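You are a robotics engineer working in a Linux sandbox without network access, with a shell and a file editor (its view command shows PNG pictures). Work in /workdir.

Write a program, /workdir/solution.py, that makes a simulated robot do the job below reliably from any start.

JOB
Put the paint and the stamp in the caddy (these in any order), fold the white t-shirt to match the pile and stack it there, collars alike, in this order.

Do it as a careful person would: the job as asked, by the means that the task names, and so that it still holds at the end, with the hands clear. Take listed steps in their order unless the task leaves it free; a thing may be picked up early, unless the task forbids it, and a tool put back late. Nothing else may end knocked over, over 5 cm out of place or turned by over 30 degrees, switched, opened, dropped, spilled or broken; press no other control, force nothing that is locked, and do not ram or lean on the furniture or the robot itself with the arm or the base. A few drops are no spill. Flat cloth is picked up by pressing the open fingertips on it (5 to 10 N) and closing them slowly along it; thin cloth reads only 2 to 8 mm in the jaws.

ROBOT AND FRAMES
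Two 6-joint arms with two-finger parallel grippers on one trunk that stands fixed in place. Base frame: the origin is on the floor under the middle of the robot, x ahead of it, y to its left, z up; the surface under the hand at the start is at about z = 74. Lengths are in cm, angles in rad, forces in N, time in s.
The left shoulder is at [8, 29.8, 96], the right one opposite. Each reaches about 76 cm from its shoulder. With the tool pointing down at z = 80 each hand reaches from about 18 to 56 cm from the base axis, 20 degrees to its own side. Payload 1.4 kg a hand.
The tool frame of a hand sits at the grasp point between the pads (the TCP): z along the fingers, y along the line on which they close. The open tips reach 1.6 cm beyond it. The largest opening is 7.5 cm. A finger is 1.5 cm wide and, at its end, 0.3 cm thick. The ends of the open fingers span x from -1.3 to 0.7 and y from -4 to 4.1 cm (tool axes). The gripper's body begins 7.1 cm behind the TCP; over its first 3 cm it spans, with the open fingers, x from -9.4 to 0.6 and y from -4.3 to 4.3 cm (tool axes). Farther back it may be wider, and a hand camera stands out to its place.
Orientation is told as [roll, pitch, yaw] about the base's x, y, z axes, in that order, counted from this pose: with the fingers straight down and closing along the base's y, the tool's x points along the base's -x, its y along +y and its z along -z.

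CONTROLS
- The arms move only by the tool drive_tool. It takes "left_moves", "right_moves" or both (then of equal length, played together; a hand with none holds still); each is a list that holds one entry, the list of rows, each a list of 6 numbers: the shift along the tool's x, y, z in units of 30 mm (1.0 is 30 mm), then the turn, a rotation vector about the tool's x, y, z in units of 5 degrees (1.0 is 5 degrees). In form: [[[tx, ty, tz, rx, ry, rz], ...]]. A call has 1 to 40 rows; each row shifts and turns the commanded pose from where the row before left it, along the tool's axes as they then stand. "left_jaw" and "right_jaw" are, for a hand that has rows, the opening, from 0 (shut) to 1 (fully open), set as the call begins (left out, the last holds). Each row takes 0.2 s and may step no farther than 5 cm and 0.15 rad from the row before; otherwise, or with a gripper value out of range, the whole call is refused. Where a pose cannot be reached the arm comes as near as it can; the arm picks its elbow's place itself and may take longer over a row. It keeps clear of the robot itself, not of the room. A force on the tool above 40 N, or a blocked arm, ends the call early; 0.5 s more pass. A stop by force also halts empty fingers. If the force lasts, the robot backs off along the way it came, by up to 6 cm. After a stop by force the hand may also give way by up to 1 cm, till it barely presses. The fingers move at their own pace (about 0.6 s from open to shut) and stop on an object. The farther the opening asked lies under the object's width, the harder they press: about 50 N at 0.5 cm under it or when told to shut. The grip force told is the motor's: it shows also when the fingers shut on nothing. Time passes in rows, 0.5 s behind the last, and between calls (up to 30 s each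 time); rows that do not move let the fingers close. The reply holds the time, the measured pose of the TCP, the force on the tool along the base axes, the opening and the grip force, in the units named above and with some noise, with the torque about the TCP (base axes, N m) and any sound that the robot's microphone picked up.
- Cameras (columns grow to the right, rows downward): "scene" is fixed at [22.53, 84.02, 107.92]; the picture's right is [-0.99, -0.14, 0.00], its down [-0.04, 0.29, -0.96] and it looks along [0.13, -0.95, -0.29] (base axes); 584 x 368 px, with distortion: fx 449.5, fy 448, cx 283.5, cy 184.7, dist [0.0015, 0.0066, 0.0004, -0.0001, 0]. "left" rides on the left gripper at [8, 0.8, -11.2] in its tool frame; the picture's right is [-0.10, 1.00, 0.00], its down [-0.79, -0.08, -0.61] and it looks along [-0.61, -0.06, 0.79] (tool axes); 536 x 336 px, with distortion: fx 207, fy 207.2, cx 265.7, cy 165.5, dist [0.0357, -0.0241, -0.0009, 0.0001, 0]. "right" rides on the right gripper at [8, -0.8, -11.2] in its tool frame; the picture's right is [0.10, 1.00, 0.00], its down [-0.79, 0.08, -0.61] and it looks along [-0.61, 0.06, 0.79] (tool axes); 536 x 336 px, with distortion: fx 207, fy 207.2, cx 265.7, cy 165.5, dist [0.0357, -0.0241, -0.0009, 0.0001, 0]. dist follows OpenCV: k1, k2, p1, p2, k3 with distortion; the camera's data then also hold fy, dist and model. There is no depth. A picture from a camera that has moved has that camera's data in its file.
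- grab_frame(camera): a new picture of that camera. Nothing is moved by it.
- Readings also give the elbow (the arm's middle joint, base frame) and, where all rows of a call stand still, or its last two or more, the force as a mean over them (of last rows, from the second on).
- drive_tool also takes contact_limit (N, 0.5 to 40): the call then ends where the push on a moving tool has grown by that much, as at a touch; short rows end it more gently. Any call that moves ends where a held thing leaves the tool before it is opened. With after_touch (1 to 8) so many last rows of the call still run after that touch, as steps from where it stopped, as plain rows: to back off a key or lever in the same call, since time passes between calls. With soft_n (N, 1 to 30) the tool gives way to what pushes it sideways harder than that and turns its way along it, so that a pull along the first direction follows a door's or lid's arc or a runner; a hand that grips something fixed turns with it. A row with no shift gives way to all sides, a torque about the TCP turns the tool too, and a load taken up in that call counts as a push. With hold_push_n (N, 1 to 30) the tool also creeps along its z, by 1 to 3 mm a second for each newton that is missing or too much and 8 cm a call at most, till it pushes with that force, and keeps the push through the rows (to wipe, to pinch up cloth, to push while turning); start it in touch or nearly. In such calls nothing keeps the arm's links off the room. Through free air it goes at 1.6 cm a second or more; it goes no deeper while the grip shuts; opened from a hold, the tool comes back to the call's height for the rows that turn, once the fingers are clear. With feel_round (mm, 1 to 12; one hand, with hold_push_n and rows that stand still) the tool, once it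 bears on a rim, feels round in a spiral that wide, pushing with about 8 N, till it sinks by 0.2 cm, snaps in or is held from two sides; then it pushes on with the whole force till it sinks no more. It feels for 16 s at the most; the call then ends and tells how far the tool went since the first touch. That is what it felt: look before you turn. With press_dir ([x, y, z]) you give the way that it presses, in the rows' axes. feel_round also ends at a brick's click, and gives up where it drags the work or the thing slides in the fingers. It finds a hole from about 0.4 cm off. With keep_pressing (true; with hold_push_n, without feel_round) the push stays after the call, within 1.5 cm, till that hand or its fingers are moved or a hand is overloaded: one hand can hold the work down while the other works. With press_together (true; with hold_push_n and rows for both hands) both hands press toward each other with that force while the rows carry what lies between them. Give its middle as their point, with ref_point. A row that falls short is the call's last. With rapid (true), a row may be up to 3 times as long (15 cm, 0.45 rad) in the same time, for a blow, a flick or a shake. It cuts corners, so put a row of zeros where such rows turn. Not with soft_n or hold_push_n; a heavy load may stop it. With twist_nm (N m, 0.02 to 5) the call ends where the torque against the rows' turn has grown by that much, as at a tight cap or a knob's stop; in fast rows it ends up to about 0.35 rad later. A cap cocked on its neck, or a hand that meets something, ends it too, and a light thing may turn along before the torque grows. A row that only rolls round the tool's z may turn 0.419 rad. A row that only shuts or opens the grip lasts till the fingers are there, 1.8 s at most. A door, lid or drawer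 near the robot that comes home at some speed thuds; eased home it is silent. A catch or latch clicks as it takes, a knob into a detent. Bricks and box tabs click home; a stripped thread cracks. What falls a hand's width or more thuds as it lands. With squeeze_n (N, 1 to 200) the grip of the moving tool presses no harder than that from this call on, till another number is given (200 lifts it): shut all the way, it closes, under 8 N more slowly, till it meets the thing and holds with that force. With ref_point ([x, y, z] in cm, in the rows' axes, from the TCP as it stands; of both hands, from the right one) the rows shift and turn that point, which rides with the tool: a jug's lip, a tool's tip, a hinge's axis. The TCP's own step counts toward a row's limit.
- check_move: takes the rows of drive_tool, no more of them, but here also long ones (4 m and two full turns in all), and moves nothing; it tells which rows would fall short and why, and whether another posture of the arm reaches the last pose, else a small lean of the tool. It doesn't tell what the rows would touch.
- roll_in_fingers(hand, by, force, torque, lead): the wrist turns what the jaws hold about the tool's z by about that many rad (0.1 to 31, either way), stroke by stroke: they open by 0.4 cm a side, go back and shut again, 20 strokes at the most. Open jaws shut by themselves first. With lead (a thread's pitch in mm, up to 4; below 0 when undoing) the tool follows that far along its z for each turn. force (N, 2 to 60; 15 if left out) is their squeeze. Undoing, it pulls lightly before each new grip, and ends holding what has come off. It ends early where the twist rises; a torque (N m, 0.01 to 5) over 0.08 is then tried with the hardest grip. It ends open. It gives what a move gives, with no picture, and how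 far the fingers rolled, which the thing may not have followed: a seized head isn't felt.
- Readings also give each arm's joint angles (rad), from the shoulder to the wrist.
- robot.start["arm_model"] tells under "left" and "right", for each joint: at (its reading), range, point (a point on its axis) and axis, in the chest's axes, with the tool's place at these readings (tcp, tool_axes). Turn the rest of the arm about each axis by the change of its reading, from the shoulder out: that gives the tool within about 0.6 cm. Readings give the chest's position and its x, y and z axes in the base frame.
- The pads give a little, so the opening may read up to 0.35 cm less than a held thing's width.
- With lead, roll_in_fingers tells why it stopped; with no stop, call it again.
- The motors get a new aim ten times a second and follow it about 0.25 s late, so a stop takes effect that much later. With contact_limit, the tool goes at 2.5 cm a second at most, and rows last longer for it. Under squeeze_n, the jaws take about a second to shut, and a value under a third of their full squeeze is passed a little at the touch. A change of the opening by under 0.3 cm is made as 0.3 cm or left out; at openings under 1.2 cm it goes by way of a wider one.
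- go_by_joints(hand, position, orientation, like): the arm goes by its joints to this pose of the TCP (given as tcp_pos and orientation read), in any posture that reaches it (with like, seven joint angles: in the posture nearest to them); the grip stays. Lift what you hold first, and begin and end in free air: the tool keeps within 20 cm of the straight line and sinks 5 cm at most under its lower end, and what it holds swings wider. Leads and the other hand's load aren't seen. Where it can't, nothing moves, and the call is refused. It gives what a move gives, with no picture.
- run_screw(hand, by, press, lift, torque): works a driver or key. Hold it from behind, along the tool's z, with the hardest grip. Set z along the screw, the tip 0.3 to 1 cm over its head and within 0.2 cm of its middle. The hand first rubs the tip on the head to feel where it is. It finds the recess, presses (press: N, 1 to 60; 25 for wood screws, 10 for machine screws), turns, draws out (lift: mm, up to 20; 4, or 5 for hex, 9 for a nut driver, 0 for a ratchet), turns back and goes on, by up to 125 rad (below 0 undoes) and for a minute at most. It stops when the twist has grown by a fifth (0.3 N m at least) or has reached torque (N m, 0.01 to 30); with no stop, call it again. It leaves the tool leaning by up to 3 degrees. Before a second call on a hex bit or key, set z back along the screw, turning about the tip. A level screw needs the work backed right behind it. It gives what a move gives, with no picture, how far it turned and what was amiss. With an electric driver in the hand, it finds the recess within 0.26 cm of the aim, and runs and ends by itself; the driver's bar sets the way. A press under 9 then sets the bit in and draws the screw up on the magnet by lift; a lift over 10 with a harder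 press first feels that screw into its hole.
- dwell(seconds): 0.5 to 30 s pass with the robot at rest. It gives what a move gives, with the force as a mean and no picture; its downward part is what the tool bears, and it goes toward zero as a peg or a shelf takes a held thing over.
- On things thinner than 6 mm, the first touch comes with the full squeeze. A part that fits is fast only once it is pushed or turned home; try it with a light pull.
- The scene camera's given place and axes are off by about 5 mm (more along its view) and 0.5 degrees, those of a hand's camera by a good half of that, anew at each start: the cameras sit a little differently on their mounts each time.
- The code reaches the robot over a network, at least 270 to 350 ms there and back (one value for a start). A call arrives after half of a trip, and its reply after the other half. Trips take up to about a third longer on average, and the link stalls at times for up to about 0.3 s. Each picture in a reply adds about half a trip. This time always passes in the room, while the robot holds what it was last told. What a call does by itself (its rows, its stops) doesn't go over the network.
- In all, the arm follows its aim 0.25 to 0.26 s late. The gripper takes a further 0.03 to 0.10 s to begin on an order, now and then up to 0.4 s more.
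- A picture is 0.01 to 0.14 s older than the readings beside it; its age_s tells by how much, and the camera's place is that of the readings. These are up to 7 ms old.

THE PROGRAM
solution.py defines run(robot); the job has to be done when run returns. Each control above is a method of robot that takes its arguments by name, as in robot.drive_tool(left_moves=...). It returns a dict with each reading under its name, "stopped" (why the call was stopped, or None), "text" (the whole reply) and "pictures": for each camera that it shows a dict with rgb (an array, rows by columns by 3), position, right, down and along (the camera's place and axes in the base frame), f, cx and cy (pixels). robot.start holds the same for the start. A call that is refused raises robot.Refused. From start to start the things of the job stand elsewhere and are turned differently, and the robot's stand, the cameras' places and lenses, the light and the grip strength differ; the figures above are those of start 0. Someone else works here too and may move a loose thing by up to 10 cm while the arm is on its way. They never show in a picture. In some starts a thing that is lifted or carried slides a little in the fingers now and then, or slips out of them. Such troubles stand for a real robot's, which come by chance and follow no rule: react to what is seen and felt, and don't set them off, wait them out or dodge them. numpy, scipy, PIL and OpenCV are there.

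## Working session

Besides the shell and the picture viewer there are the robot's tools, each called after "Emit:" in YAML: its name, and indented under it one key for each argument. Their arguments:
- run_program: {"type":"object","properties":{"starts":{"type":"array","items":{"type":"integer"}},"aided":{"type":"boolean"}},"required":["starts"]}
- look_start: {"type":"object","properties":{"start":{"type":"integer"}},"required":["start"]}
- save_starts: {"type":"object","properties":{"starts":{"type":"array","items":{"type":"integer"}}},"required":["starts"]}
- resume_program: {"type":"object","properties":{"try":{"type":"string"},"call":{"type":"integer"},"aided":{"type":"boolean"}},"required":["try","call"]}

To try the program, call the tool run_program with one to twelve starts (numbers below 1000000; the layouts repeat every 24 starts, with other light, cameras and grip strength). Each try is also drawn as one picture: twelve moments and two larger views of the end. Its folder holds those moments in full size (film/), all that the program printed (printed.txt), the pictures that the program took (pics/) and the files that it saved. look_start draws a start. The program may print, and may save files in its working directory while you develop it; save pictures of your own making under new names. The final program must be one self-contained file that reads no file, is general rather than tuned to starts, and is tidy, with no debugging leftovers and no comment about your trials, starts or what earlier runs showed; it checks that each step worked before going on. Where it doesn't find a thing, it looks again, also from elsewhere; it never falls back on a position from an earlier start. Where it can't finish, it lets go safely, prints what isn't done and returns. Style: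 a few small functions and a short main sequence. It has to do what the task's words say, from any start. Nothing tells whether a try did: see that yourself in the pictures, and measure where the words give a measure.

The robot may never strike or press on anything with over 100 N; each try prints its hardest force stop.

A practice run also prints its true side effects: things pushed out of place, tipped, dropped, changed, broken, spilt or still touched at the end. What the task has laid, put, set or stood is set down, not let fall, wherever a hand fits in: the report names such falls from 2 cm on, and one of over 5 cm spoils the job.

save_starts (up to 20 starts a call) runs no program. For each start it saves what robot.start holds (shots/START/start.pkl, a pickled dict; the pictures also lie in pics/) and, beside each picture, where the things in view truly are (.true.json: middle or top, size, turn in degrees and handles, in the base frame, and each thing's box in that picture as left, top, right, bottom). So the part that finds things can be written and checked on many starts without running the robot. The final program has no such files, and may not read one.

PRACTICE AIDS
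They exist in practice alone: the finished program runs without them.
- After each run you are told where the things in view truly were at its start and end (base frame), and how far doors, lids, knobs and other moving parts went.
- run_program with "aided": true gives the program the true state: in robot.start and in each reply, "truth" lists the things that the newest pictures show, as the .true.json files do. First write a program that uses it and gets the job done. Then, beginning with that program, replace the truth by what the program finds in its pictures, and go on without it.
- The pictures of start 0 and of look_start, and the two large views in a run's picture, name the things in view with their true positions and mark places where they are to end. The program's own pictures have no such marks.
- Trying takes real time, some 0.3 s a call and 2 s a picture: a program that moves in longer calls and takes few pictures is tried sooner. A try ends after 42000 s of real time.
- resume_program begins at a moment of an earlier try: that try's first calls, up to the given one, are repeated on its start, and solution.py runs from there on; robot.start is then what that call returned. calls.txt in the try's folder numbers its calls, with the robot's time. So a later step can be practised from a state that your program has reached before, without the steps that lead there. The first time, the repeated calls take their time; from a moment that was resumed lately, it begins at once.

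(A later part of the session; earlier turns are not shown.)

```bash
cd /workdir/dev; cat p9_plan.py pa_move.py
```

```text
# ---------------------------------------------------------------- choosing where to work

def off_shelf(xy):
    x, y = xy[..., 0] - 16, abs(xy[..., 1]) - 43.5
    return np.hypot(np.maximum(x, 0), np.maximum(y, 0)) + np.minimum(np.maximum(x, y), 0)


class Space:
    """By how many cm places on the table are free, or within the reach of a hand."""

    def __init__(self, rig, without=(), also=()):
        self.grid, self.inside = rig.table.grid, rig.table.inside
        posts = [p for name, p in rig.obstacles.items() if name not in without] + [thing.posts() for thing in also]
        posts = np.vstack([np.zeros(4)] + posts)
        distance, nearest = cKDTree(posts[:, :2]).query(self.grid.xy)
        self.clear = self.grid.distance(distance - posts[nearest, 2] < 2) + 2
        self.open = np.minimum.reduce([self.inside, self.clear - 1, off_shelf(self.grid.xy) - 2])

    def free(self, xy):
        return self.grid.value(self.open + 30, xy) - 30

    def reach(self, hand, xy, height=0.0, yaw=None):
        """For fingertips at a height; a pinch whose yaw is set can't lean as far outward."""
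        radius, farthest = np.linalg.norm(xy - BASE[hand][:2], axis=-1), np.interp(height, [0, 8, 23, 45, 60], [64, 72, 74, 71, 61])
        if yaw is not None:
            farthest = np.minimum(farthest, 55 + 18 * abs(np.cos(yaw - azimuth(hand, xy))))
        wrist = xy + (BASE[hand][:2] - xy) * (0.5 - 23.5 / np.maximum(radius, 47))[..., None]
        margins = [farthest - radius, radius - 18, 2 * (off_shelf(wrist) - 8)]
        return np.minimum.reduce(margins + [self.grid.value(self.clear, xy) - 5] * (height < 12))

    def both(self, places, height=0.0, yaw=None):
        """For both hands at once, whose arms, seen from above, have to stay apart."""
        left, right = ([BASE[h][:2] + share * (places[h] - BASE[h][:2]) for share in (0.4, 0.6, 0.8, 1)] for h in HANDS)
        return np.min([np.linalg.norm(a - b, axis=-1) - 8 for a in left for b in right]
                      + [20 * (2.0 - abs(bearing_of(places))), (places["left"] - places["right"])[..., 1] + 12]
                      + [self.reach(h, places[h], height, yaw) for h in HANDS], 0)

    def push(self, touches):
        """For either hand that pushes along sites, with its fingers leaning back."""
        xy = touches.origin
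        return np.max([np.minimum(self.reach(h, touches(-3, 0)), 53.5 + 10 * np.cos(touches.angle - azimuth(h, xy))
                                  - np.linalg.norm(xy - BASE[h][:2], axis=-1)) for h in HANDS], 0)

    def ranked(self, margins, angles=np.arange(36) * np.pi / 18, cost=lambda sites: 0, count=1):
        """The sites that leave the widest margins, and how tight each is."""
        x, y, angle = np.meshgrid(np.arange(10, 78, 2.0), np.arange(-74, 62, 2.0), angles)
        sites = Site(np.column_stack([x.ravel(), y.ravel()]), angle.ravel())
        tight = tightness(margins(sites)).sum(0) + cost(sites)
        order = np.argsort(tight)[:count]
        return sites[order], tight[order]

    def best(self, *arguments, **options):
        sites, tight = self.ranked(*arguments, **options)
        return sites[0], tight[0]


def tightness(margins):
    """Near 0 for a wide margin, over 1 for one that is missing."""
    return np.exp(-np.clip(margins, -60, 60) / 2.5)


def route(space, thing, goal):
    """A thing at seven places on its way to a goal; the way keeps clear of everything else, with a bend at the fourth."""
    stops, posts = np.vstack([goal.xy, space.grid.xy[::4, ::4].reshape(-1, 2)]), thing.posts()
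    costs = 0.02 * np.linalg.norm(stops - goal.xy, axis=1)
    for end in (thing.xy, goal.xy):
        places = end + np.linspace(0, 1, 9)[:, None, None] * (stops - end)
        overlap = (posts[:, 2] - space.free(places[..., None, :] + posts[:, :2] - thing.xy)).max(-1)
        costs = costs + np.linalg.norm(stops - end, axis=1) * (1 + 0.5 * np.maximum(overlap, 0).mean(0))
    bend = stops[np.argmin(costs)]
    places = np.vstack([np.linspace(thing.xy, bend, 4), np.linspace(bend, goal.xy, 4)[1:]])
    gone = np.cumsum(np.r_[0, np.linalg.norm(np.diff(places, axis=0), axis=1) + 1e-6])
    return [Thing(thing.kind, [*xy, thing.yaw + s / gone[-1] * wrap(goal.yaw - thing.yaw)]) for xy, s in zip(places, gone)]


TRAIL = 36.0


def trail_site(rig, hand):
    """Where one hand can draw the hanging shirt out along the table, and the other pinch its tail."""
    space, picker = Space(rig), other(hand)
    return space.best(lambda s: [space.reach(hand, s(0, 0), 56), space.reach(hand, s(TRAIL, 0), 20)]
                      + [space.both({hand: s(TRAIL, 0), picker: s(a, 0)}, 20) - 6 for a in (4, 12)]
                      + [space.reach(picker, s(a, 0)) - 3 for a in (2, 12)]
                      + [space.free(s(a, b)) for a, b in ((-3, 0), (10, 10), (10, -10), (TRAIL, 8), (TRAIL, -8))])[0]


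class Drape:
    """A way to lay cloth out behind the line between the hands.

    Its outline is given as (ahead, half width), the next pinches as (ahead, aside) for both hands, all from that line;
    of pinches that are a choice, one will do.  A side is 1 if the left hand is on the left of the way that the hands go, else -1.
    """

    def __init__(self, width, outline, pinches=(), choice=False, yaw=None, path=None, widest=58):
        self.width, self.widest, self.length = width, widest, -outline[0][0]
        self.pinches, self.choice, self.yaw = pinches, choice, yaw
        self.path = path or [(-self.length - 6, self.length + 4), (4 - self.length, self.length - 6), (-5, 3), (0, 1)]
        self.rows = [[(a, b) for b in np.linspace(-1, 1, 7) * np.interp(a, *np.transpose(outline))]
                     for a in np.linspace(-self.length, 3, 6)]

    def covers(self, site):
        return [site(*point) for row in self.rows for point in row]

    def margins(self, space, s, side):
        yaw, start = None if self.yaw is None else s.angle + self.yaw, [(self.path[0][0], b) for b in (-12, -4, 4, 12)]
        pinches = [space.both({h: s(a, side * b) for h, (a, b) in zip(HANDS, pair)}, 0, yaw) for pair in self.pinches]
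        return ([space.both(s.ends(a, side * self.width / 2), height) for a, height in (self.path[0], (0, 0))]
                + [np.min([space.free(s(*point)) for point in row], 0) for row in self.rows + [start]]
                + ([np.max(pinches, 0), np.maximum(np.min(pinches, 0), -3)] if self.choice else pinches))

    def place(self, space, cost=lambda sites, side: 0, sides=(1, -1)):
        """The best site, how tight it is, and the side."""
        return min(((*space.best(lambda s: self.margins(space, s, side), cost=lambda s: cost(s, side)), side) for side in sides),
                   key=lambda option: option[1])


BY_DIAGONAL = Drape(49, [(-31, 13), (-15, 20), (0, 26)], [((0, 25), (-30, -12)), ((-30, 12), (0, -25))])
BY_SLEEVES = Drape(46, [(-34, 16), (-20, 16), (-9, 21), (0, 24)], [((-12, 14), (-12, -14))], yaw=np.pi / 2)
BY_HEM = Drape(29, [(-42, 8), (-36, 23), (-28, 22), (-14, 16), (0, 16)], [((-19, 14), (-19, -14))], yaw=np.pi / 2)
# By a hem corner and the sleeve above it, for each hand that may hold the sleeve.
BY_SIDE = {h: Drape(36, [(-38, 15), (-30, 20), (0, 20)], list(permutations([(0, 17 * k), (-38, 11 * k)])), choice=True)
           for h, k in zip(HANDS, (1, -1))}
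# Slack, so that each hand can reach the corner that the other one held.
TO_SWAP = Drape(37, [(-24, 15), (0, 20)], [((0, -18), (0, 18))], path=[(-20, 38), (-22, 20), (-5, 3), (0, 1)], widest=38)
# A steep landing would tuck the hem under.
BY_MIDDLE = Drape(29, [(-21, 16), (-12, 22), (-3, 20), (0, 17)], path=[(-31.5, 23.5), (-23.5, 18), (-6, 3.5), (0, 1)])

# The last fold: the hands hold the halved shirt along a line beside its middle, and go (outward, height) over the pile.
FOLD_LINE = 7.4
ZIGZAG = [(2.4, 32.3), (-19.1, 9.3), (-11, 7.5), (-4, 3), (0, 1)]


class Stacking:
    """How the shirt gets on the pile: on which side it is held (1: its left), and which hand has the collar end (1: left)."""

    def __init__(self, side, collar, home):
        self.side, self.collar, self.half, self.home = side, collar, -9.0 * side * collar, home
        # Where the pile's end lies under the robot's shelf, the shirt has to stay a little short of it.
        self.ahead = -0.4 if off_shelf(home.site(-10, 0)) < 0 else -2.0

    def rim(self, pile):
        """The frame, facing outward, of the line on the pile at which the hands end."""
        return Site(pile(self.ahead, 6.0 * self.side), pile.angle + self.side * np.pi / 2)

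    def line(self, crease):
        """The places of the hands on a shirt that was halved at a site."""
        return {h: crease(-10 - 9 * k * self.collar, -FOLD_LINE * self.side) for h, k in zip(HANDS, (1, -1))}

    def piles(self, space):
        """Places near its home at which both hands get over the pile and can push it back, and how tight they are."""
        home = self.home

        def margins(s):
            back = Site(s.origin, np.arctan2(*(home.xy - s.origin).T[::-1]))
            return ([space.both(self.rim(s).ends(a, self.half), PILE.height + z) for a, z in (ZIGZAG[0], ZIGZAG[1], ZIGZAG[-1])]
                    + [space.free(s(a, b)) + 1 for a in (-11, 11) for b in (-9, 9)]
                    + [space.reach("right", s.origin) - 4, off_shelf(s.origin) - 21]
                    + [np.maximum(space.push(Site(back(-10, 0), back.angle)) + 1, 8 - 2 * np.linalg.norm(s.origin - home.xy, axis=1))])

        return space.ranked(margins, [home.yaw], lambda s: 0.1 * np.linalg.norm(s.origin - home.xy, axis=1), 120)

    def creases(self, space, side, angle, pile):
        """The same for halving a shirt whose collar points at an angle, so that the hands can take it on to the pile."""
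        def margins(s):
            line, goals = self.line(s), self.rim(pile).ends(0, self.half)
            twists = [easier_yaw(h, line[h], goals[h], s.angle + np.pi / 2, bearing_of(goals) - bearing_of(line))[1] for h in HANDS]
            return BY_MIDDLE.margins(space, s, side) + [space.both(line, 0, s.angle + np.pi / 2), 10 * (2.3 - np.maximum(*twists))]

        return space.ranked(margins, cost=lambda s: sum(wrap(s.angle + np.pi - a) ** 2 for a in (angle, pile.angle)), count=1500)

    def place(self, rig, side, angle):
        """Choose both, so that the pile doesn't meet the halved shirt on its way; return how tight that is."""
        home = self.home
        piles, for_pile = self.piles(Space(rig, without=["pile"]))
        creases, for_shirt = self.creases(Space(rig), -side, angle, piles[0])
        cloth = home.site.local(np.array(BY_MIDDLE.covers(creases)))
        gaps = [np.min([(abs(cloth - place) - [11.5, 9.5]).max(-1) for place in (goal, 0.7 * goal)], (0, 1))
                for goal in home.site.local(piles.origin)]
        tight = for_pile[:, None] + for_shirt + 2 * tightness(gaps)
        i, j = np.unravel_index(np.argmin(tight), tight.shape)
        self.pile, self.crease = Thing(PILE, [*piles.origin[i], home.yaw]), creases[j]
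        self.dev = np.round([for_pile[i], for_shirt[j], gaps[i][j], i, j], 1) #DEV
        return tight[i, j]


def plan_opening(rig):
    """Where to lay the shirt by its sleeves, with its collar about as on the pile; how tight that is, and the side."""
    return BY_SLEEVES.place(Space(rig), lambda s, side: wrap(s.angle - rig.things[PILE].yaw) ** 2)


def plan_drape(rig, drape, bearing=None):
    """The same for any drape: the open shirt lies alike by its hem and its sleeves, the rest with little turning of the hands."""
    if drape not in (BY_SLEEVES, BY_HEM):
        return drape.place(Space(rig), lambda s, side: 0 if bearing is None else 0.3 * (bearing_of(s.ends(0, side)) - bearing) ** 2)
    cuffs, tight, side = plan_opening(rig)
    if drape is BY_SLEEVES:
        return cuffs, tight, side
    return drape.place(Space(rig), lambda s, side: wrap(s.angle + np.pi - cuffs.angle) ** 2, [-side])


def plan_stacking(rig, side, angle):
    """The best way to the pile for a shirt that was laid open with a side and its collar at an angle; how tight it is."""
    plans = [Stacking(*signs, rig.things[PILE]) for signs in product((1, -1), repeat=2)]
    return min(((plan, plan.place(rig, side, angle)) for plan in plans), key=lambda option: option[1])


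def workplace(rig):
    """How tight the whole folding is as things stand, and the places on the table that it takes up."""
    cuffs, for_opening, side = plan_opening(rig)
    plan, for_stacking = plan_stacking(rig, side, cuffs.angle)
    tight, used = for_opening + for_stacking, BY_SLEEVES.covers(cuffs) + BY_MIDDLE.covers(plan.crease)
    used += [post[:2] for pile in route(Space(rig, without=["pile"]), rig.things[PILE], plan.pile) for post in pile.posts()]
    rig.dev2 = [cuffs, side, plan, for_opening] #DEV
    for drape, weight in ((BY_DIAGONAL, 1), (TO_SWAP, 1), (BY_HEM, 0.5), (BY_SIDE["left"], 0.2), (BY_SIDE["right"], 0.2)):
        site, more, _ = plan_drape(rig, drape)
        tight, used = tight + weight * more, used + drape.covers(site)
        rig.dev2 += [site, more] #DEV
    return tight, used


# ---------------------------------------------------------------- moving the caddy and the pile aside, and back

LOAD = ("caddy", "stamp", "paint")


def parking(rig):
    """A place to which one hand can slide the caddy out of the way of the folding; where it stands, if that is as good."""
    caddy, space = rig.things[CADDY], Space(rig, without=LOAD)
    options = [(workplace(rig)[0] - 1, caddy)]
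    with rig.ignoring(*LOAD):
        tight, used = workplace(rig)
    for hand in HANDS:
        site, more = space.best(lambda s: [cKDTree(used).query(s.origin)[0] - 13, space.free(s.origin) - 7,
                                           space.reach(hand, s.origin) - 6],
                                [0.0], lambda s: 0.03 * np.linalg.norm(s.origin - caddy.xy, axis=1))
        goal = Thing(CADDY, [*site.origin, caddy.yaw + azimuth(hand, site.origin) - azimuth(hand, caddy.xy)])
        with rig.minding(rig.heap, 6):
            options.append((tight + more + 200 * max(0.02 - plan_caddy(rig, goal)[0], 0), goal))
    log('parking', [(round(t, 1), c.xy) for t, c in options]) #DEV
    return min(options, key=lambda option: option[0])[1]


def plan_slide(rig, thing, goal, holds, height, width, moving):
    """The room, the hand and the poses of the best way to slide a thing to a goal, by one of some holds (ahead, aside, yaw)."""
    way_there, plans = route(Space(rig, without=moving), thing, goal), []
    for hand, (ahead, aside, yaw), tilt in product(HANDS, holds, np.arange(-0.1, 0.85, 0.1)):
        poses = [tips_at(t.site(ahead, aside), height, attitude(t.yaw + yaw, tilt)) for t in way_there]
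        with rig.ignoring(*moving):
            room = min(rig.room(hand, pose, width) for pose in poses[1:] + [(p + 3 * UP, R) for p, R in poses[::6]])
        with rig.ignoring(thing.kind.name):
            room_at_start = rig.room(hand, poses[0], width)
        effort = 0.02 * (abs(tilt - 0.2) + abs(twist_of(hand, poses[3])) + 0.3 * abs(ahead))
        plans.append((3 * min(room, 0.1) + min(room_at_start, 0.05) - effort, room, hand, poses))
    log('plan_slide', *[(round(p[0], 2), round(p[1], 2), p[2], p[3][0][0], p[3][0][1][:, 2], p[3][3][0], p[3][-1][0]) for p in [max(plans, key=lambda plan: plan[0])]]) #DEV
    return max(plans, key=lambda plan: plan[0])[1:]


def plan_caddy(rig, goal):
    return plan_slide(rig, rig.things[CADDY], goal, list(product((-1.5, 0, 1.5), (-4.15, 4.15), (0, np.pi))), 1.8, 2.6, LOAD)


def slide_caddy(rig, goal):
    """Take the caddy by the middle of a long wall and slide it, till it stands at a goal."""
    for _ in range(5):
        if rig.things[CADDY].near(goal, 2.5, 0.25):
            return
        _, hand, poses = plan_caddy(rig, goal)
        p, R = poses[0]
        above = rig.raised(hand, poses[0], p[2] + 10)
        rig.travel({hand: above, other(hand): parked(other(hand))}, jaws={hand: 2.6})
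        rig.settle({hand: above})
        if rig.move({hand: [(p + 3 * UP, R), (p, R)]}, step=1.5):
            rig.grip({hand: 0}, rows=4, squeeze_n=15)
            if holding(rig, hand):
                rig.move({hand: [(q + 0.2 * UP, Q) for q, Q in poses[1:]]}, step=1.5, swing=0.06)
        rig.grip({hand: 2.6}, squeeze_n=200)
        p, R = rig.pose(hand)
        rig.move({hand: [rig.raised(hand, (p, R), p[2] + rise) for rise in (4, 11)]}, step=2)
        see_caddy(rig, goal)
    if not rig.things[CADDY].near(goal, 4.0, 0.4):
        raise Failed("the caddy could not be moved")


def see_caddy(rig, expected):
    """Find the caddy, whose ends look alike, and what is in it."""
    caddy = locate(rig, CADDY, expected.xy)
    rig.note(Thing(CADDY, [*caddy.xy, expected.yaw + wrap(2 * (caddy.yaw - expected.yaw)) / 2]))
    for kind in (STAMP, PAINT):
        locate(rig, kind, caddy.xy)


def drag_pile(rig, goal):
    """Press on the bare pile ahead of its middle and draw it along, till it lies at a goal; tell whether it does."""
    for _ in range(3):
        pile = rig.things[PILE]
        if pile.near(goal, 3.0, np.pi):
            return True
        toward = unit(route(Space(rig, without=["pile"]), pile, goal)[3].xy - pile.xy)
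        lead = pile.site.local(pile.xy + 3.5 * toward) + [0.7, 0]
        beyond = Thing(PILE, [*(goal.xy + 2.2 * unit(goal.xy - pile.xy)), pile.yaw])
        _, hand, poses = plan_slide(rig, pile, beyond, [(*lead, k * np.pi / 6) for k in range(12)], PILE.height, 0.0, ["pile"])
        press_on(rig, {hand: (pile.site(*lead), poses[0][1])}, 0.0)
        rows = [between(a, b, share) for a, b in zip(poses, poses[1:])
                for share in np.linspace(0, 1, 1 + rows_for(a, b, 1.3, 0.1))[1:]]
        rig.drive({hand: [pressed(hand, rig.as_read(hand, pose), 6.0) for pose in rows]}, pressing=True)
        rig.aim[hand] = rig.read(hand)
        let_go(rig, [hand], 0.0)
        see_again(rig, Thing(PILE, [*goal.xy, pile.yaw]))
    return rig.things[PILE].near(goal, 5.0, np.pi)


def see_again(rig, expected):
    """Find the bare pile near where it should have got to; it hasn't turned by as much as an eighth."""
    for twists in ((-0.6, 0.6), (-1.3, 0, 1.3)):
        found = find(look_at(rig, expected.xy, twists), PILE, rig.table, expected)
        log('see_again', found and (found.xy, round(np.degrees(found.yaw)), found.misfit), 'TRUE', [(t['centre'], t['yaw'] + 90) for t in rig.robot.truth or [] if 'yellow' in t['name']]) #DEV
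        if found and found.misfit < 0.8:
            break
    else:
        found = locate(rig, PILE)
    rig.note(Thing(PILE, [*found.xy, expected.yaw + wrap(4 * (found.yaw - expected.yaw)) / 4]))


# ---------------------------------------------------------------- pushing the pile back with the shirt on it

# The way that each push goes, counted from the collar; how far it passes beside the middle; its length.
BEARING, LEVER, STROKE = np.transpose(list(product(np.arange(4) * np.pi / 2, np.linspace(-4, 4, 5), (1.5, 3, 5, 8))))


def pushed(stacks, strokes=STROKE):
    """For each of some stacks and each push: where the fingers touch, facing the way they go, and where the stack gets to."""
    bearing, lever, stroke = (np.tile(values, len(stacks.angle)) for values in (BEARING, LEVER, strokes))
    before = stacks[np.arange(len(bearing)) // len(BEARING)]
    frames = Site(before.origin, before.angle + bearing)
    return (Site(frames(-10.2 - np.cos(2 * bearing)[:, None], lever[:, None]), frames.angle),
            Site(frames(stroke[:, None], -(0.07 * lever * stroke)[:, None]), before.angle - 0.014 * lever * stroke))


def misplacement(stacks, home):
    """Low while stacks lie as good as at their home, and steep beyond that."""
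    off, turned = np.linalg.norm(stacks.origin - home.xy, axis=1), abs(wrap(stacks.angle - home.yaw))
    return 0.1 * off + 0.5 * turned + np.logaddexp(0, (off - 4.4) / 0.3) + np.logaddexp(0, (turned - 0.4) / 0.04)


def rubbing(space, stacks, outline, stroke=0.0):
    """By how much the outline of the shirt on stacks is too near to the robot's shelf or to a thing, for a push of some length."""
    points = np.array([stacks(*point) for point in outline])
    gaps = np.minimum(off_shelf(points), space.grid.value(space.clear, points) - 2).min(0)
    return 1.5 * np.maximum(0.4 + 0.2 * stroke - gaps, 0)


def rate_pushes(space, stacks, home, outline):
    """For each push on a stack, by how much the best series of pushes that begins with it is better than doing nothing."""
    now = misplacement(stacks, home) + rubbing(space, stacks, outline, 1.0)
    spent, firsts, best = np.zeros(1), None, np.full(len(STROKE), np.inf)
    for _ in range(12):
        (touches, stacks), midway = pushed(stacks), pushed(stacks, np.where(STROKE > 4, STROKE / 2, STROKE))[1]
        margins, left = space.push(touches), misplacement(stacks, home)
        spent = np.repeat(spent, len(STROKE)) + 0.2 + 0.005 * left + tightness(margins + 2)
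        firsts = np.arange(len(STROKE)) if firsts is None else np.repeat(firsts, len(STROKE))
        order = np.flatnonzero(margins > 0)[np.argsort((spent + left)[margins > 0])]
        cells = np.round(np.column_stack([stacks.origin, 12 * stacks.angle])[order] / 1.2) @ [1e6, 1e3, 1]
        keep = order[np.sort(np.unique(cells, return_index=True)[1])[:600]]
        stacks, firsts, strokes = stacks[keep], firsts[keep], STROKE[keep % len(STROKE)]
        spent = spent[keep] + np.maximum(*[rubbing(space, s, outline, strokes) for s in (stacks, midway[keep])])
        np.minimum.at(best, firsts, spent + left[keep])
    return now - best


def push_stack(rig, touch, stroke):
    """Push with shut fingertips low on the stack's side, the fingers leaning away from it; false if no hand can."""
    plans = []
    for hand, askew, lean in product(HANDS, np.linspace(-1.6, 1.6, 9), (0.3, 0.15, 0.0)):
        R = attitude(touch.angle + np.pi + askew, lean + 0.3 * abs(np.sin(askew)), touch.angle)
        poses = [tips_at(touch(ahead, 0), 0.2, R) for ahead in (-3.8, -1.2, stroke - 0.3)]
        with rig.ignoring("pile"):
            room = min(rig.room(hand, pose, 0.0) for pose in poses[::2])
        plans.append((20 * min(room, 0.03) + min(room, 0.1) + 0.3 * lean - 0.02 * abs(askew), room, hand, poses))
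    _, room, hand, (start, near, end) = max(plans, key=lambda plan: plan[0])
    log('push', round(room, 2), hand, touch.origin, round(np.degrees(touch.angle)), stroke, near[1][:, 2]) #DEV
    if room < 0:
        return False
    rig.travel({hand: rig.raised(hand, start, TABLE + 13), other(hand): parked(other(hand))}, jaws={hand: 0})
    rig.move({hand: [start]}, step=2.5)
    rig.settle({hand: start}, 0.6)
    rig.move({hand: [near, end]}, step=1.3)
    back = end[0] + start[0] - near[0], end[1]
    rig.move({hand: [back, rig.raised(hand, back, TABLE + 13)]})
    return True


def face_of(views, site, reach):
    """The pattern of colours on top of the stack, in a square round a site."""
    grid = Grid((-reach, -reach), (reach, reach), 0.25)
    grid.xy = site(grid.xy[..., :1], grid.xy[..., 1:])
    hues, seen = from_above(views, grid, PILE.height + 2.8)
    tint, seen = hues[..., :2], np.dstack([seen > 0] * 2).astype(np.float32)
    return seen * (tint - cv2.GaussianBlur(tint * seen, (0, 0), 6) / (cv2.GaussianBlur(seen, (0, 0), 6) + 1e-3))


def follow(rig, face, expected):
    """Find the stack, by the pattern on its top, near the site where it should have got to."""
    for twists in ((-0.6, 0.6), (-1.3, 0, 1.3)):
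        views, fits = look_at(rig, expected.origin, twists), []
        for site in [Site(expected.origin, expected.angle + turned) for turned in np.arange(-0.6, 0.61, 0.03)]:
            _, fit, _, index = cv2.minMaxLoc(cv2.matchTemplate(face_of(views, site, 20), face, cv2.TM_CCORR))
            fits.append((fit / (face ** 2).sum(), *site(index[1] / 4 - 12, index[0] / 4 - 12), site.angle))
        log('follow', np.round(max(fits), 2), 'expected', expected.origin, round(expected.angle, 2), 'TRUE', [(t['centre'], t['yaw'] + 90) for t in rig.robot.truth or [] if 'yellow' in t['name']]) #DEV
        if max(fits)[0] > 0.25:
            return rig.note(Thing(STACK, max(fits)[1:]))
    raise Failed("the stack was not found")


def push_home(rig, sight, home):
    """Push the pile, with the shirt that a sight shows on it, back to where it lay."""
    stack, space = rig.things[PILE], Space(rig, without=["pile"])
    face, outline = face_of(sight.views, stack.site, 8), stack.site.local(sight.outline())
    for _ in range(24):
        stacks = Site([stack.xy], np.array([stack.yaw]))
        (touches, ends), gains = pushed(stacks), rate_pushes(space, stacks, home, outline)
        log('stack', stack.xy - home.xy, round(wrap(stack.yaw - home.yaw), 2), 'rubbing', rubbing(space, stacks, outline), 'gain', gains.max(), LEVER[np.argmax(gains)]) #DEV
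        made = next((k for k in np.argsort(-gains)[:12] if gains[k] > 0 and push_stack(rig, touches[k], STROKE[k])), None)
        if made is None:
            break
        stack = follow(rig, face, ends[made])
    return stack.near(home, 4.8, 0.48)
```

```bash
cd /workdir/dev; cat pb_fold.py pc_main.py
```

```text
# ---------------------------------------------------------------- opening the shirt out

PATIENCE = 3300.0


def put_down(rig):
    """Lay down what cloth the hands hold, let go and take them away."""
    carrying = [h for h in HANDS if holding(rig, h) and tips(rig, h)[2] > 8][:1]
    for hand in sorted(HANDS, key=carrying.count):
        if hand in carrying:
            site = trail_site(rig, hand)
            rig.shirt = site(15, 0)
            with suppress(Missed):
                sweep(rig, {hand: [(*site(4, 0), 48), (*site(26, 0), 3)]})
        let_go(rig, [hand])
        rig.travel({hand: parked(hand)})


@contextmanager
def recovering(rig):
    """If something is missed, put the shirt down and go on."""
    try:
        yield
    except Missed as trouble:
        log('MISSED', trouble) #DEV
        print(f"Trying again: {trouble}")
        put_down(rig)


def take_corner(rig, sight, attempt):
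    """Pinch a corner of the shirt that sticks out and is easy to reach; return the hand that has it."""
    plans = []
    for xy, yaw in (sight.corner(way(attempt + k * 2 * np.pi / 5), 2.6) for k in range(5)):
        spots, room = max((plan_corners(rig, {h: (xy, yaw)}) for h in HANDS), key=lambda plan: plan[1])
        plans.append((5 * min(room, 0.08) + sight.sharpness(xy), spots))
    spots = sorted(plans, key=lambda plan: plan[0])[-1 - attempt % 2][1]
    pinch(rig, spots)
    return next(iter(spots))


def find_tail(rig, hand, site):
    """Where to pinch the end of the shirt that a hand has drawn out from a site; None if it doesn't lie clear of that hand."""
    picker, views, near = other(hand), [], site(8, 0)
    for _ in range(3):
        poses = [pose for twist in (0, 0.6, -0.6, 1.2, -1.2) if (pose := vantage(rig, picker, near, twist=twist))]
        if not poses:
            return None
        rig.travel({picker: max(poses, key=lambda pose: min(6, apart({picker: pose, hand: rig.pose(hand)})))})
        views.append(rig.look(picker))
        sight, before = Sight(rig, views, near), near
        if not sight.area:
            return None
        near, yaw = sight.corner(-site.ahead)
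        if (tips(rig, hand)[:2] - near) @ site.ahead < 11:
            return None
        if np.linalg.norm(near - before) < 7:
            break
    return near, yaw


def take_tail(rig, hand):
    """Lift the shirt by one hand and draw it out; the other hand pinches what hung lowest.  Returns how far apart they hold it."""
    site, picker = trail_site(rig, hand), other(hand)
    rig.shirt = site(8, 0)
    for top, run in ((57, TRAIL), (37, 32)):
        rig.travel({picker: parked(picker)}, jaws={picker: 7.5})
        sweep(rig, {hand: [(*(tips(rig, hand)[:2] + site.origin) / 2, top - 12), (*site.origin, top)]},
              {hand: azimuth(hand, site.origin)}, hold=2)
        sweep(rig, {hand: [(*site(8, 0), top - 7), (*site(run, 0), top - run)]})
        tail = find_tail(rig, hand, site)
        if tail:
            length = np.linalg.norm(tail[0] - tips(rig, hand)[:2]) + tips(rig, hand)[2]
            log('LENGTH', length, top) #DEV
            pinch(rig, plan_corners(rig, {picker: tail})[0])
            return length
    raise Missed("the shirt's tail was not found")


def spread(rig, drape, site, side):
    """Hang the shirt between the hands, widen them till it is taut, and lay it out at a site."""
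    log('spread', site.origin, round(site.angle, 2), side) #DEV
    rig.shirt = site(-drape.length / 2, 0)
    yaws = {h: easier_yaw(h, xy, xy, heading(unit(xy - site.origin) + site.ahead), 0)[0] for h, xy in site.ends(0, 20 * side).items()}
    for width in np.arange(np.clip(span(rig), min(drape.width - 6, 30), drape.width - 2), drape.widest, 3.5):
        lay(rig, site, side * width / 2, drape.path[:1], yaws, within=9)
        log('gap', width, span(rig)) #DEV
        if width - span(rig) > 2.6:
            break
    lay(rig, site, side * (span(rig) + 0.5) / 2, drape.path[1:], yaws)
    let_go(rig, HANDS)


def lay_by_diagonal(rig, sight, attempt):
    """From any heap to a shirt that lies folded once: what hangs lowest, twice over, are a sleeve and the far hem corner."""
    hand = take_corner(rig, sight, attempt)
    for enough in (47, 45.5, 45.5, 0):
        if take_tail(rig, hand) > enough:
            break
        let_go(rig, [hand])
        hand = other(hand)
    site, _, side = plan_drape(rig, BY_DIAGONAL, bearing_of({h: tips(rig, h) for h in HANDS}))
    spread(rig, BY_DIAGONAL, site, side)


def flopped(sight, body):
    """Whether the collar has flopped over or under, as it does when the shirt hangs by its sleeves; it may hide the print."""
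    emblem = sight.emblem()
    return sight.extent(body, 0)[1] < (35 if emblem is None else max(35, body.local(emblem)[0] + 10.8))


def handholds(sight, side, cuffs, last):
    """Corners for both hands, and a drape, by which the shirt gets nearer to lying open and face up; the best first.

    Where that is known, cuffs tell each hand the direction in which its sleeve sticks out.
    """
    def both_ways(corners, drapes=(BY_SLEEVES, TO_SWAP)):
        return list(zip((dict(zip(HANDS, corners)), dict(zip(HANDS, corners[::-1]))), drapes))

    (body, flaw), loose, shows = body_of(sight), loose_corners(sight), sight.emblem() is not None
    holds = both_ways([sight.corner(cuffs[h]) for h in HANDS]) if cuffs else []
    if flaw < 1.5 or (body and sight.area > 1150):
        facing = side if shows or flopped(sight, body) else -side
        sleeves, hem = ([sight.corner(unit(k * body.aside + lead * body.ahead)) for k in (facing, -facing)] for lead in (0.2, -1))
        by_sleeves, by_hem = both_ways(sleeves), both_ways(hem, (BY_HEM, BY_HEM))
        hem_first = last is not BY_HEM and (flopped(sight, body) or (shows and last is BY_SLEEVES))
        return holds + (by_hem + by_sleeves if hem_first else by_sleeves + by_hem)
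    if cuffs or not loose:
        return holds
    if np.linalg.norm(loose[0][0] - loose[1][0]) >= 34:
        return both_ways(loose[:2][::(side if shows else -side) * loose[2]])
    return sorted(both_ways(loose[:2], BY_SIDE.values()), key=lambda hold: -hold[0]["left"][0][1])


def lay_by_corners(rig, holds):
    """Lay the shirt out by the first of some handholds that the hands can reach; return its drape, or None."""
    for corners, drape in holds:
        spots, room = plan_corners(rig, corners)
        log('   hold', [k for k, v in globals().items() if v is drape], corners['left'][0], corners['right'][0], round(room, 2)) #DEV
        if room > -0.02 and corners["left"][0][1] > corners["right"][0][1] - 14:
            site, _, side = plan_drape(rig, drape, bearing_of({h: xy for h, (xy, _) in corners.items()}))
            log('   tight', round(_, 1)) #DEV
            pinch(rig, spots)
            rig.cuffs = None
            spread(rig, drape, site, side)
            if drape is TO_SWAP:
                rig.cuffs = {h: unit(xy - site.origin) for h, xy in site.ends(0.4, -side).items()}
            return drape
    return None


def waist_of(sight):
    """The frame of the line on which to halve a shirt that lies open with its face up; None if it doesn't."""
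    (body, flaw), emblem = body_of(sight), sight.emblem()
    if flaw >= 1 or emblem is None or flopped(sight, body):
        return None
    # The hem may be turned over, so the collar and the print count.
    return Site(body((sight.extent(body, 0)[1] + body.local(emblem)[0]) / 2 - 14.9, 0), body.angle)


def open_out(rig, side):
    """Handle the shirt till it lies ready for halving; return its sight and its waist."""
    drape, in_a_row = None, 0
    for attempt in range(30):
        sight = find_shirt(rig)
        waist = waist_of(sight)
        log('LIE', attempt, 'area', sight.area, 'face', sight.emblem() is not None, 'flaw', round(body_of(sight)[1], 2), 'cuffs', bool(rig.cuffs), 'waist', waist and (waist.origin, round(waist.angle, 2), Space(rig).both(waist.ends(0, 14 * side), 0, waist.angle + np.pi / 2))); draw(rig, sight, f'o{rig.robot.n}', [c for hold in handholds(sight, side, rig.cuffs, drape)[:1] for c in hold[0].values()]) #DEV
        if waist and Space(rig).both(waist.ends(0, 14 * side), 0, waist.angle + np.pi / 2) > -3:
            return sight, waist
        in_time(rig) #DEV
        if rig.now["t"] > PATIENCE:
            break
        holds = handholds(sight, side, rig.cuffs, drape) if in_a_row < 7 else []
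        drape, in_a_row = None, in_a_row + 1
        with recovering(rig):
            drape = lay_by_corners(rig, holds)
            if not drape:
                rig.cuffs, in_a_row = None, 0
                lay_by_diagonal(rig, sight, attempt)
    raise Failed("the shirt could not be opened out")


# ---------------------------------------------------------------- folding and stacking

def lift_line(rig, places, pull, path, **options):
    """Raise the pinched line, pulled a little taut, along a path of (shift, height); return half its length."""
    middle = (places["left"] + places["right"]) / 2
    sweep(rig, {h: [(*(xy + pull * unit(xy - middle) + shift), height) for shift, height in path] for h, xy in places.items()},
          pressing=True, **options)
    return np.linalg.norm(places["left"] - middle) + pull


def fold_in_half(rig, sight, waist, side):
    """Pinch a ridge across the open shirt and lay it down with the chest on top; return the plan for the rest."""
    across, plan = Site(waist.origin, waist.angle + np.pi / 2), plan_stacking(rig, side, waist.angle)[0]
    low, high = sight.extent(across, 1.5)
    ends, goals = dict(zip(HANDS, [across(high - 1.3, 0), across(low + 1.3, 0)][::side])), plan.crease.ends(0, -14 * side)
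    log('PLAN side', side, 'held', plan.side, 'collar', plan.collar, 'pile', plan.pile.xy, 'crease', plan.crease.origin, plan.crease.angle, plan.dev) #DEV
    pinch(rig, plan_line(rig, ends, goals, across.angle)[0], 3.6)
    half = -side * lift_line(rig, ends, 0.6, [(0, 13), (0, 25)], lean=0.1)
    rig.shirt = plan.crease(-11, 0)
    lay(rig, plan.crease, half, BY_MIDDLE.path[:1], lean=0.1, hold=3)
    lay(rig, plan.crease, half, BY_MIDDLE.path[1:], lean=0.1, step=2.5)
    let_go(rig, HANDS, 2.4)
    rig.cuffs = {h: unit(xy - plan.crease(2, 0)) for h, xy in goals.items()}
    return plan


def fold_line(sight, plan, leeway):
    """The places at which the hands take the halved shirt for the last fold; None if its halves don't lie on each other."""
    site, asides, aside, emblem = plan.crease, np.arange(-11, 12, 2.0), -FOLD_LINE * plan.side, sight.emblem()
    if emblem is None:
        log('HALVED', site.origin, site.angle, 'no print') #DEV
        return None
    for _ in range(3):
        slope, offset = np.polyfit(asides, [sight.extent(site, b)[1] for b in asides], 1)
        site = Site(site(offset, 0), site.angle - np.arctan(slope))
        site = Site(site(0, site.local(emblem)[1]), site.angle)
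    chest, depths = -site.local(emblem)[0], np.array([-sight.extent(site, b * plan.side)[0] for b in (-7.2, 7.2, -12.4, 12.4)])
    sleeves, middle = np.abs(sight.sides(site, range(-17, -2))).max(0), sight.sides(site, [-1]).mean()
    flaws = [abs(chest - 8.7) / 1.3, (depths.max() - chest - 13.3) / 1.6, (chest + 13.3 - depths[:2].min()) / 1.7, abs(middle) / 1.7,
             (19.5 - sleeves.min()) / 2]
    log('HALVED', site.origin, site.angle, 'depths', np.array(depths), 'sleeves', sleeves, 'middle', round(middle, 1), 'print', site.local(emblem), 'flaws', np.array(flaws), 'area', sight.area) #DEV
    if max(flaws) > leeway:
        return None
    # Both halves have to be in the pinch; the longer the chest's half, the shorter the hem's, which is hidden.
    depth = min(18.9 - abs(chest - 7.5), depths[2] - 1.2)
    return dict(zip(HANDS, [site(-depth, aside), site(sight.extent(site, aside)[1] - 1.2, aside)][::plan.collar]))


def halve(rig):
    """Open the shirt out and halve it till that has gone well; return its sight, the plan and the places for the last fold."""
    side = plan_opening(rig)[2]
    for attempt in range(6):
        with recovering(rig):
            plan = fold_in_half(rig, *open_out(rig, side), side)
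            sight = see_shirt(rig, rig.shirt, 1.0)
            places = fold_line(sight, plan, 1 + 0.2 * attempt)
            draw(rig, sight, f'h{rig.robot.n}') #DEV
            if places:
                return sight, plan, places
    raise Failed("the shirt could not be folded in half")


def plan_last_fold(rig, places, goals):
    """Pinches that lean as the hands will have to at their goals on the pile: turning a pinch would shift the fold."""
    ends, first = {h: np.r_[xy, PILE.height + 1] for h, xy in goals.items()}, plan_line(rig, places, goals, bearing_of(places))[0]
    with rig.ignoring("pile"):
        poses = choose(rig, {h: kept_options(h, ends, grips_of(first)) for h in HANDS}, 2.0)[0]
    tilts = [min(np.arctan2(-poses[h][1][2, 0], -poses[h][1][2, 2]), 0.72) for h in HANDS]
    return plan_line(rig, places, goals, bearing_of(places), tilts)[0]


def fold_onto_pile(rig, plan, places):
    """Lift the halved shirt along a line beside its middle, and lay it on the pile so that both sides go under."""
    rim, outward = plan.rim(rig.things[PILE].site), way(bearing_of(places)) * np.sign(plan.half)
    spots = plan_last_fold(rig, places, rim.ends(0, plan.half))
    log('fold pinch') #DEV
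    pinch(rig, spots, 5.4)
    grips, path = grips_of(spots), np.array(ZIGZAG) + [0, PILE.height]
    half = np.sign(plan.half) * lift_line(rig, places, 0.3, [(-6 * outward, 16), (0, 31), (0, 37)], grips=grips)
    rig.shirt = rig.things[PILE].xy
    lay(rig, rim, half, path[:1], grips=grips, hold=8)
    film(rig) #DEV
    lay(rig, rim, half, path[1:2], grips=grips, step=3)
    with rig.ignoring("pile"):
        lay(rig, rim, half, path[2:], grips=grips, step=2.5)
        lags = {h: rim.local(tips(rig, h)[:2])[0] * rim.ahead for h in HANDS}
        sweep(rig, {h: [(*(xy - lags[h]), path[-1, 1])] for h, xy in rim.ends(0, half).items()}, grips=grips, pressing=True)
    log('   END', *[np.r_[rim.local(tips(rig, h)[:2]), tips(rig, h)[2], (rig.pose(h)[1][:2, 2] @ np.array([rim.ahead, rim.aside]).T), spots[h][1][:2, 2] @ outward] for h in HANDS], 'lags', *lags.values(), 'gap', apart({h: rig.pose(h) for h in HANDS}, 1)) #DEV
    let_go(rig, HANDS, 2.6)


def edges_of(sight, site):
    """From where to where ahead a packet reaches, and by how much anything sticks out beyond that."""
    edges = np.median([sight.extent(site, b) for b in range(-6, 7, 2)], 0)
    return edges, np.abs(np.percentile(site.local(sight.cells)[:, 0], (0.2, 99.8)) - edges).max()


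def lies_neatly(rig, spare):
    """Whether the shirt covers the pile evenly, in its size and with its print showing in the middle, with some cm to spare."""
    pile = rig.things[PILE].site
    sight = see_shirt(rig, pile.origin, PILE.height + 2)
    low = Sight(rig, sight.views, pile.origin, PILE.height + 0.5)
    if min(sight.area, low.area) < 250 or sight.emblem() is None:
        log('PACKET no print', sight.area); draw(rig, sight, f'k{rig.robot.n}') #DEV
        return False
    edges, beyond = zip(edges_of(low, pile), edges_of(sight, Site(pile.origin, pile.angle + np.pi / 2)))
    emblem, size = pile.local(sight.emblem()) - np.mean(edges, 1), np.array([[22.3], [18.7]])
    log('PACKET', np.ravel(edges), 'size', np.diff(edges).ravel(), 'out', np.array(beyond), 'print', emblem, 'area', sight.area, 'pile', pile.origin, pile.angle); draw(rig, sight, f'k{rig.robot.n}'); film(rig) #DEV
    off = max(np.abs(np.diff(edges) - size).max(), np.abs(np.abs(edges) - size / 2).max(), abs(emblem[1]))
    print(f"The folded shirt's size and edges are within {off:.1f} cm of the pile's, and {max(beyond):.1f} cm stick out")
    return off < 2.45 - spare and max(beyond) < 1.55 - spare and emblem[0] < 0.5


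def covering(rig, sight):
    """A place for each square cm of the pile that the shirt covers."""
    return np.array([xy for xy in sight.cells[::16] if ground(rig, xy)])


def clear_pile(rig, home):
    """Take the shirt off the pile if it lies there, and draw the pile out of the way again."""
    for _ in range(4):
        covered = covering(rig, see_shirt(rig, rig.things[PILE].xy, PILE.height + 1))
        if len(covered) < 8:
            break
        middle = covered[np.argmin(np.linalg.norm(covered - covered.mean(0), axis=1))]
        spots = max((plan_corners(rig, {h: (middle, azimuth(h, middle))}) for h in HANDS), key=lambda plan: plan[1])[0]
        with suppress(Missed):
            pinch(rig, spots, 5.0)
            sweep(rig, {h: [(*middle, 45)] for h in spots})
        put_down(rig)
    see_again(rig, rig.things[PILE])
    drag_pile(rig, home)


def fold_and_stack(rig, home):
    """Fold the shirt onto the pile, which is drawn within the reach of both hands for it."""
    for attempt in range(7):
        if attempt:
            in_time(rig, 2500) #DEV
            clear_pile(rig, home)
        sight, plan, places = halve(rig)
        with recovering(rig):
            see_again(rig, rig.things[PILE])
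            with rig.minding(sight.cells[::80], 3):
                drag_pile(rig, plan.pile)
            rig.cuffs = None
            fold_onto_pile(rig, plan, places)
            if lies_neatly(rig, 0.15 if rig.now["t"] < PATIENCE / 2 else 0.0):
                return
        if rig.now["t"] > PATIENCE - 500:
            break
    raise Failed("the shirt is not folded neatly on the pile")


# ---------------------------------------------------------------- the job

def put_away(rig):
    with rig.minding(rig.heap, 6):
        stow(rig)


def make_room(rig):
    goal = parking(rig)
    with rig.minding(rig.heap, 6):
        slide_caddy(rig, goal)


def return_pile(rig, home):
    sight = see_shirt(rig, rig.things[PILE].xy, PILE.height + 2)
    if not (push_home(rig, sight, home) if len(covering(rig, sight)) > 100 else drag_pile(rig, home)):
        raise Failed("the pile is not back in its place")


def return_caddy(rig, home):
    see_caddy(rig, rig.things[CADDY])
    slide_caddy(rig, home)
    stow(rig)


def done(rig, step, *arguments):
    """Take a step; if it can't be done, say so and let go safely."""
    try:
        step(rig, *arguments)
        return True
    except (Failed, Missed, rig.robot.Refused) as trouble:
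        print(f"Not done ({step.__name__}): {trouble}")
        put_down(rig)
        return False


def run(robot):
    robot = Spy(robot) #DEV
    rig = Rig(robot)
    robot.rig = rig #DEV
    if done(rig, take_stock) and done(rig, put_away):
        pile, caddy = rig.things[PILE], rig.things[CADDY]
        rig.homes = pile, caddy; save('stowed', (rig, [], None)) #DEV
        done(rig, make_room)
        done(rig, fold_and_stack, pile)
        done(rig, return_pile, pile)
        done(rig, return_caddy, caddy)
    else:
        print("Not done: the shirt is not folded")
    rig.travel({h: parked(h) for h in HANDS}, jaws={h: 7.5 for h in HANDS})
```

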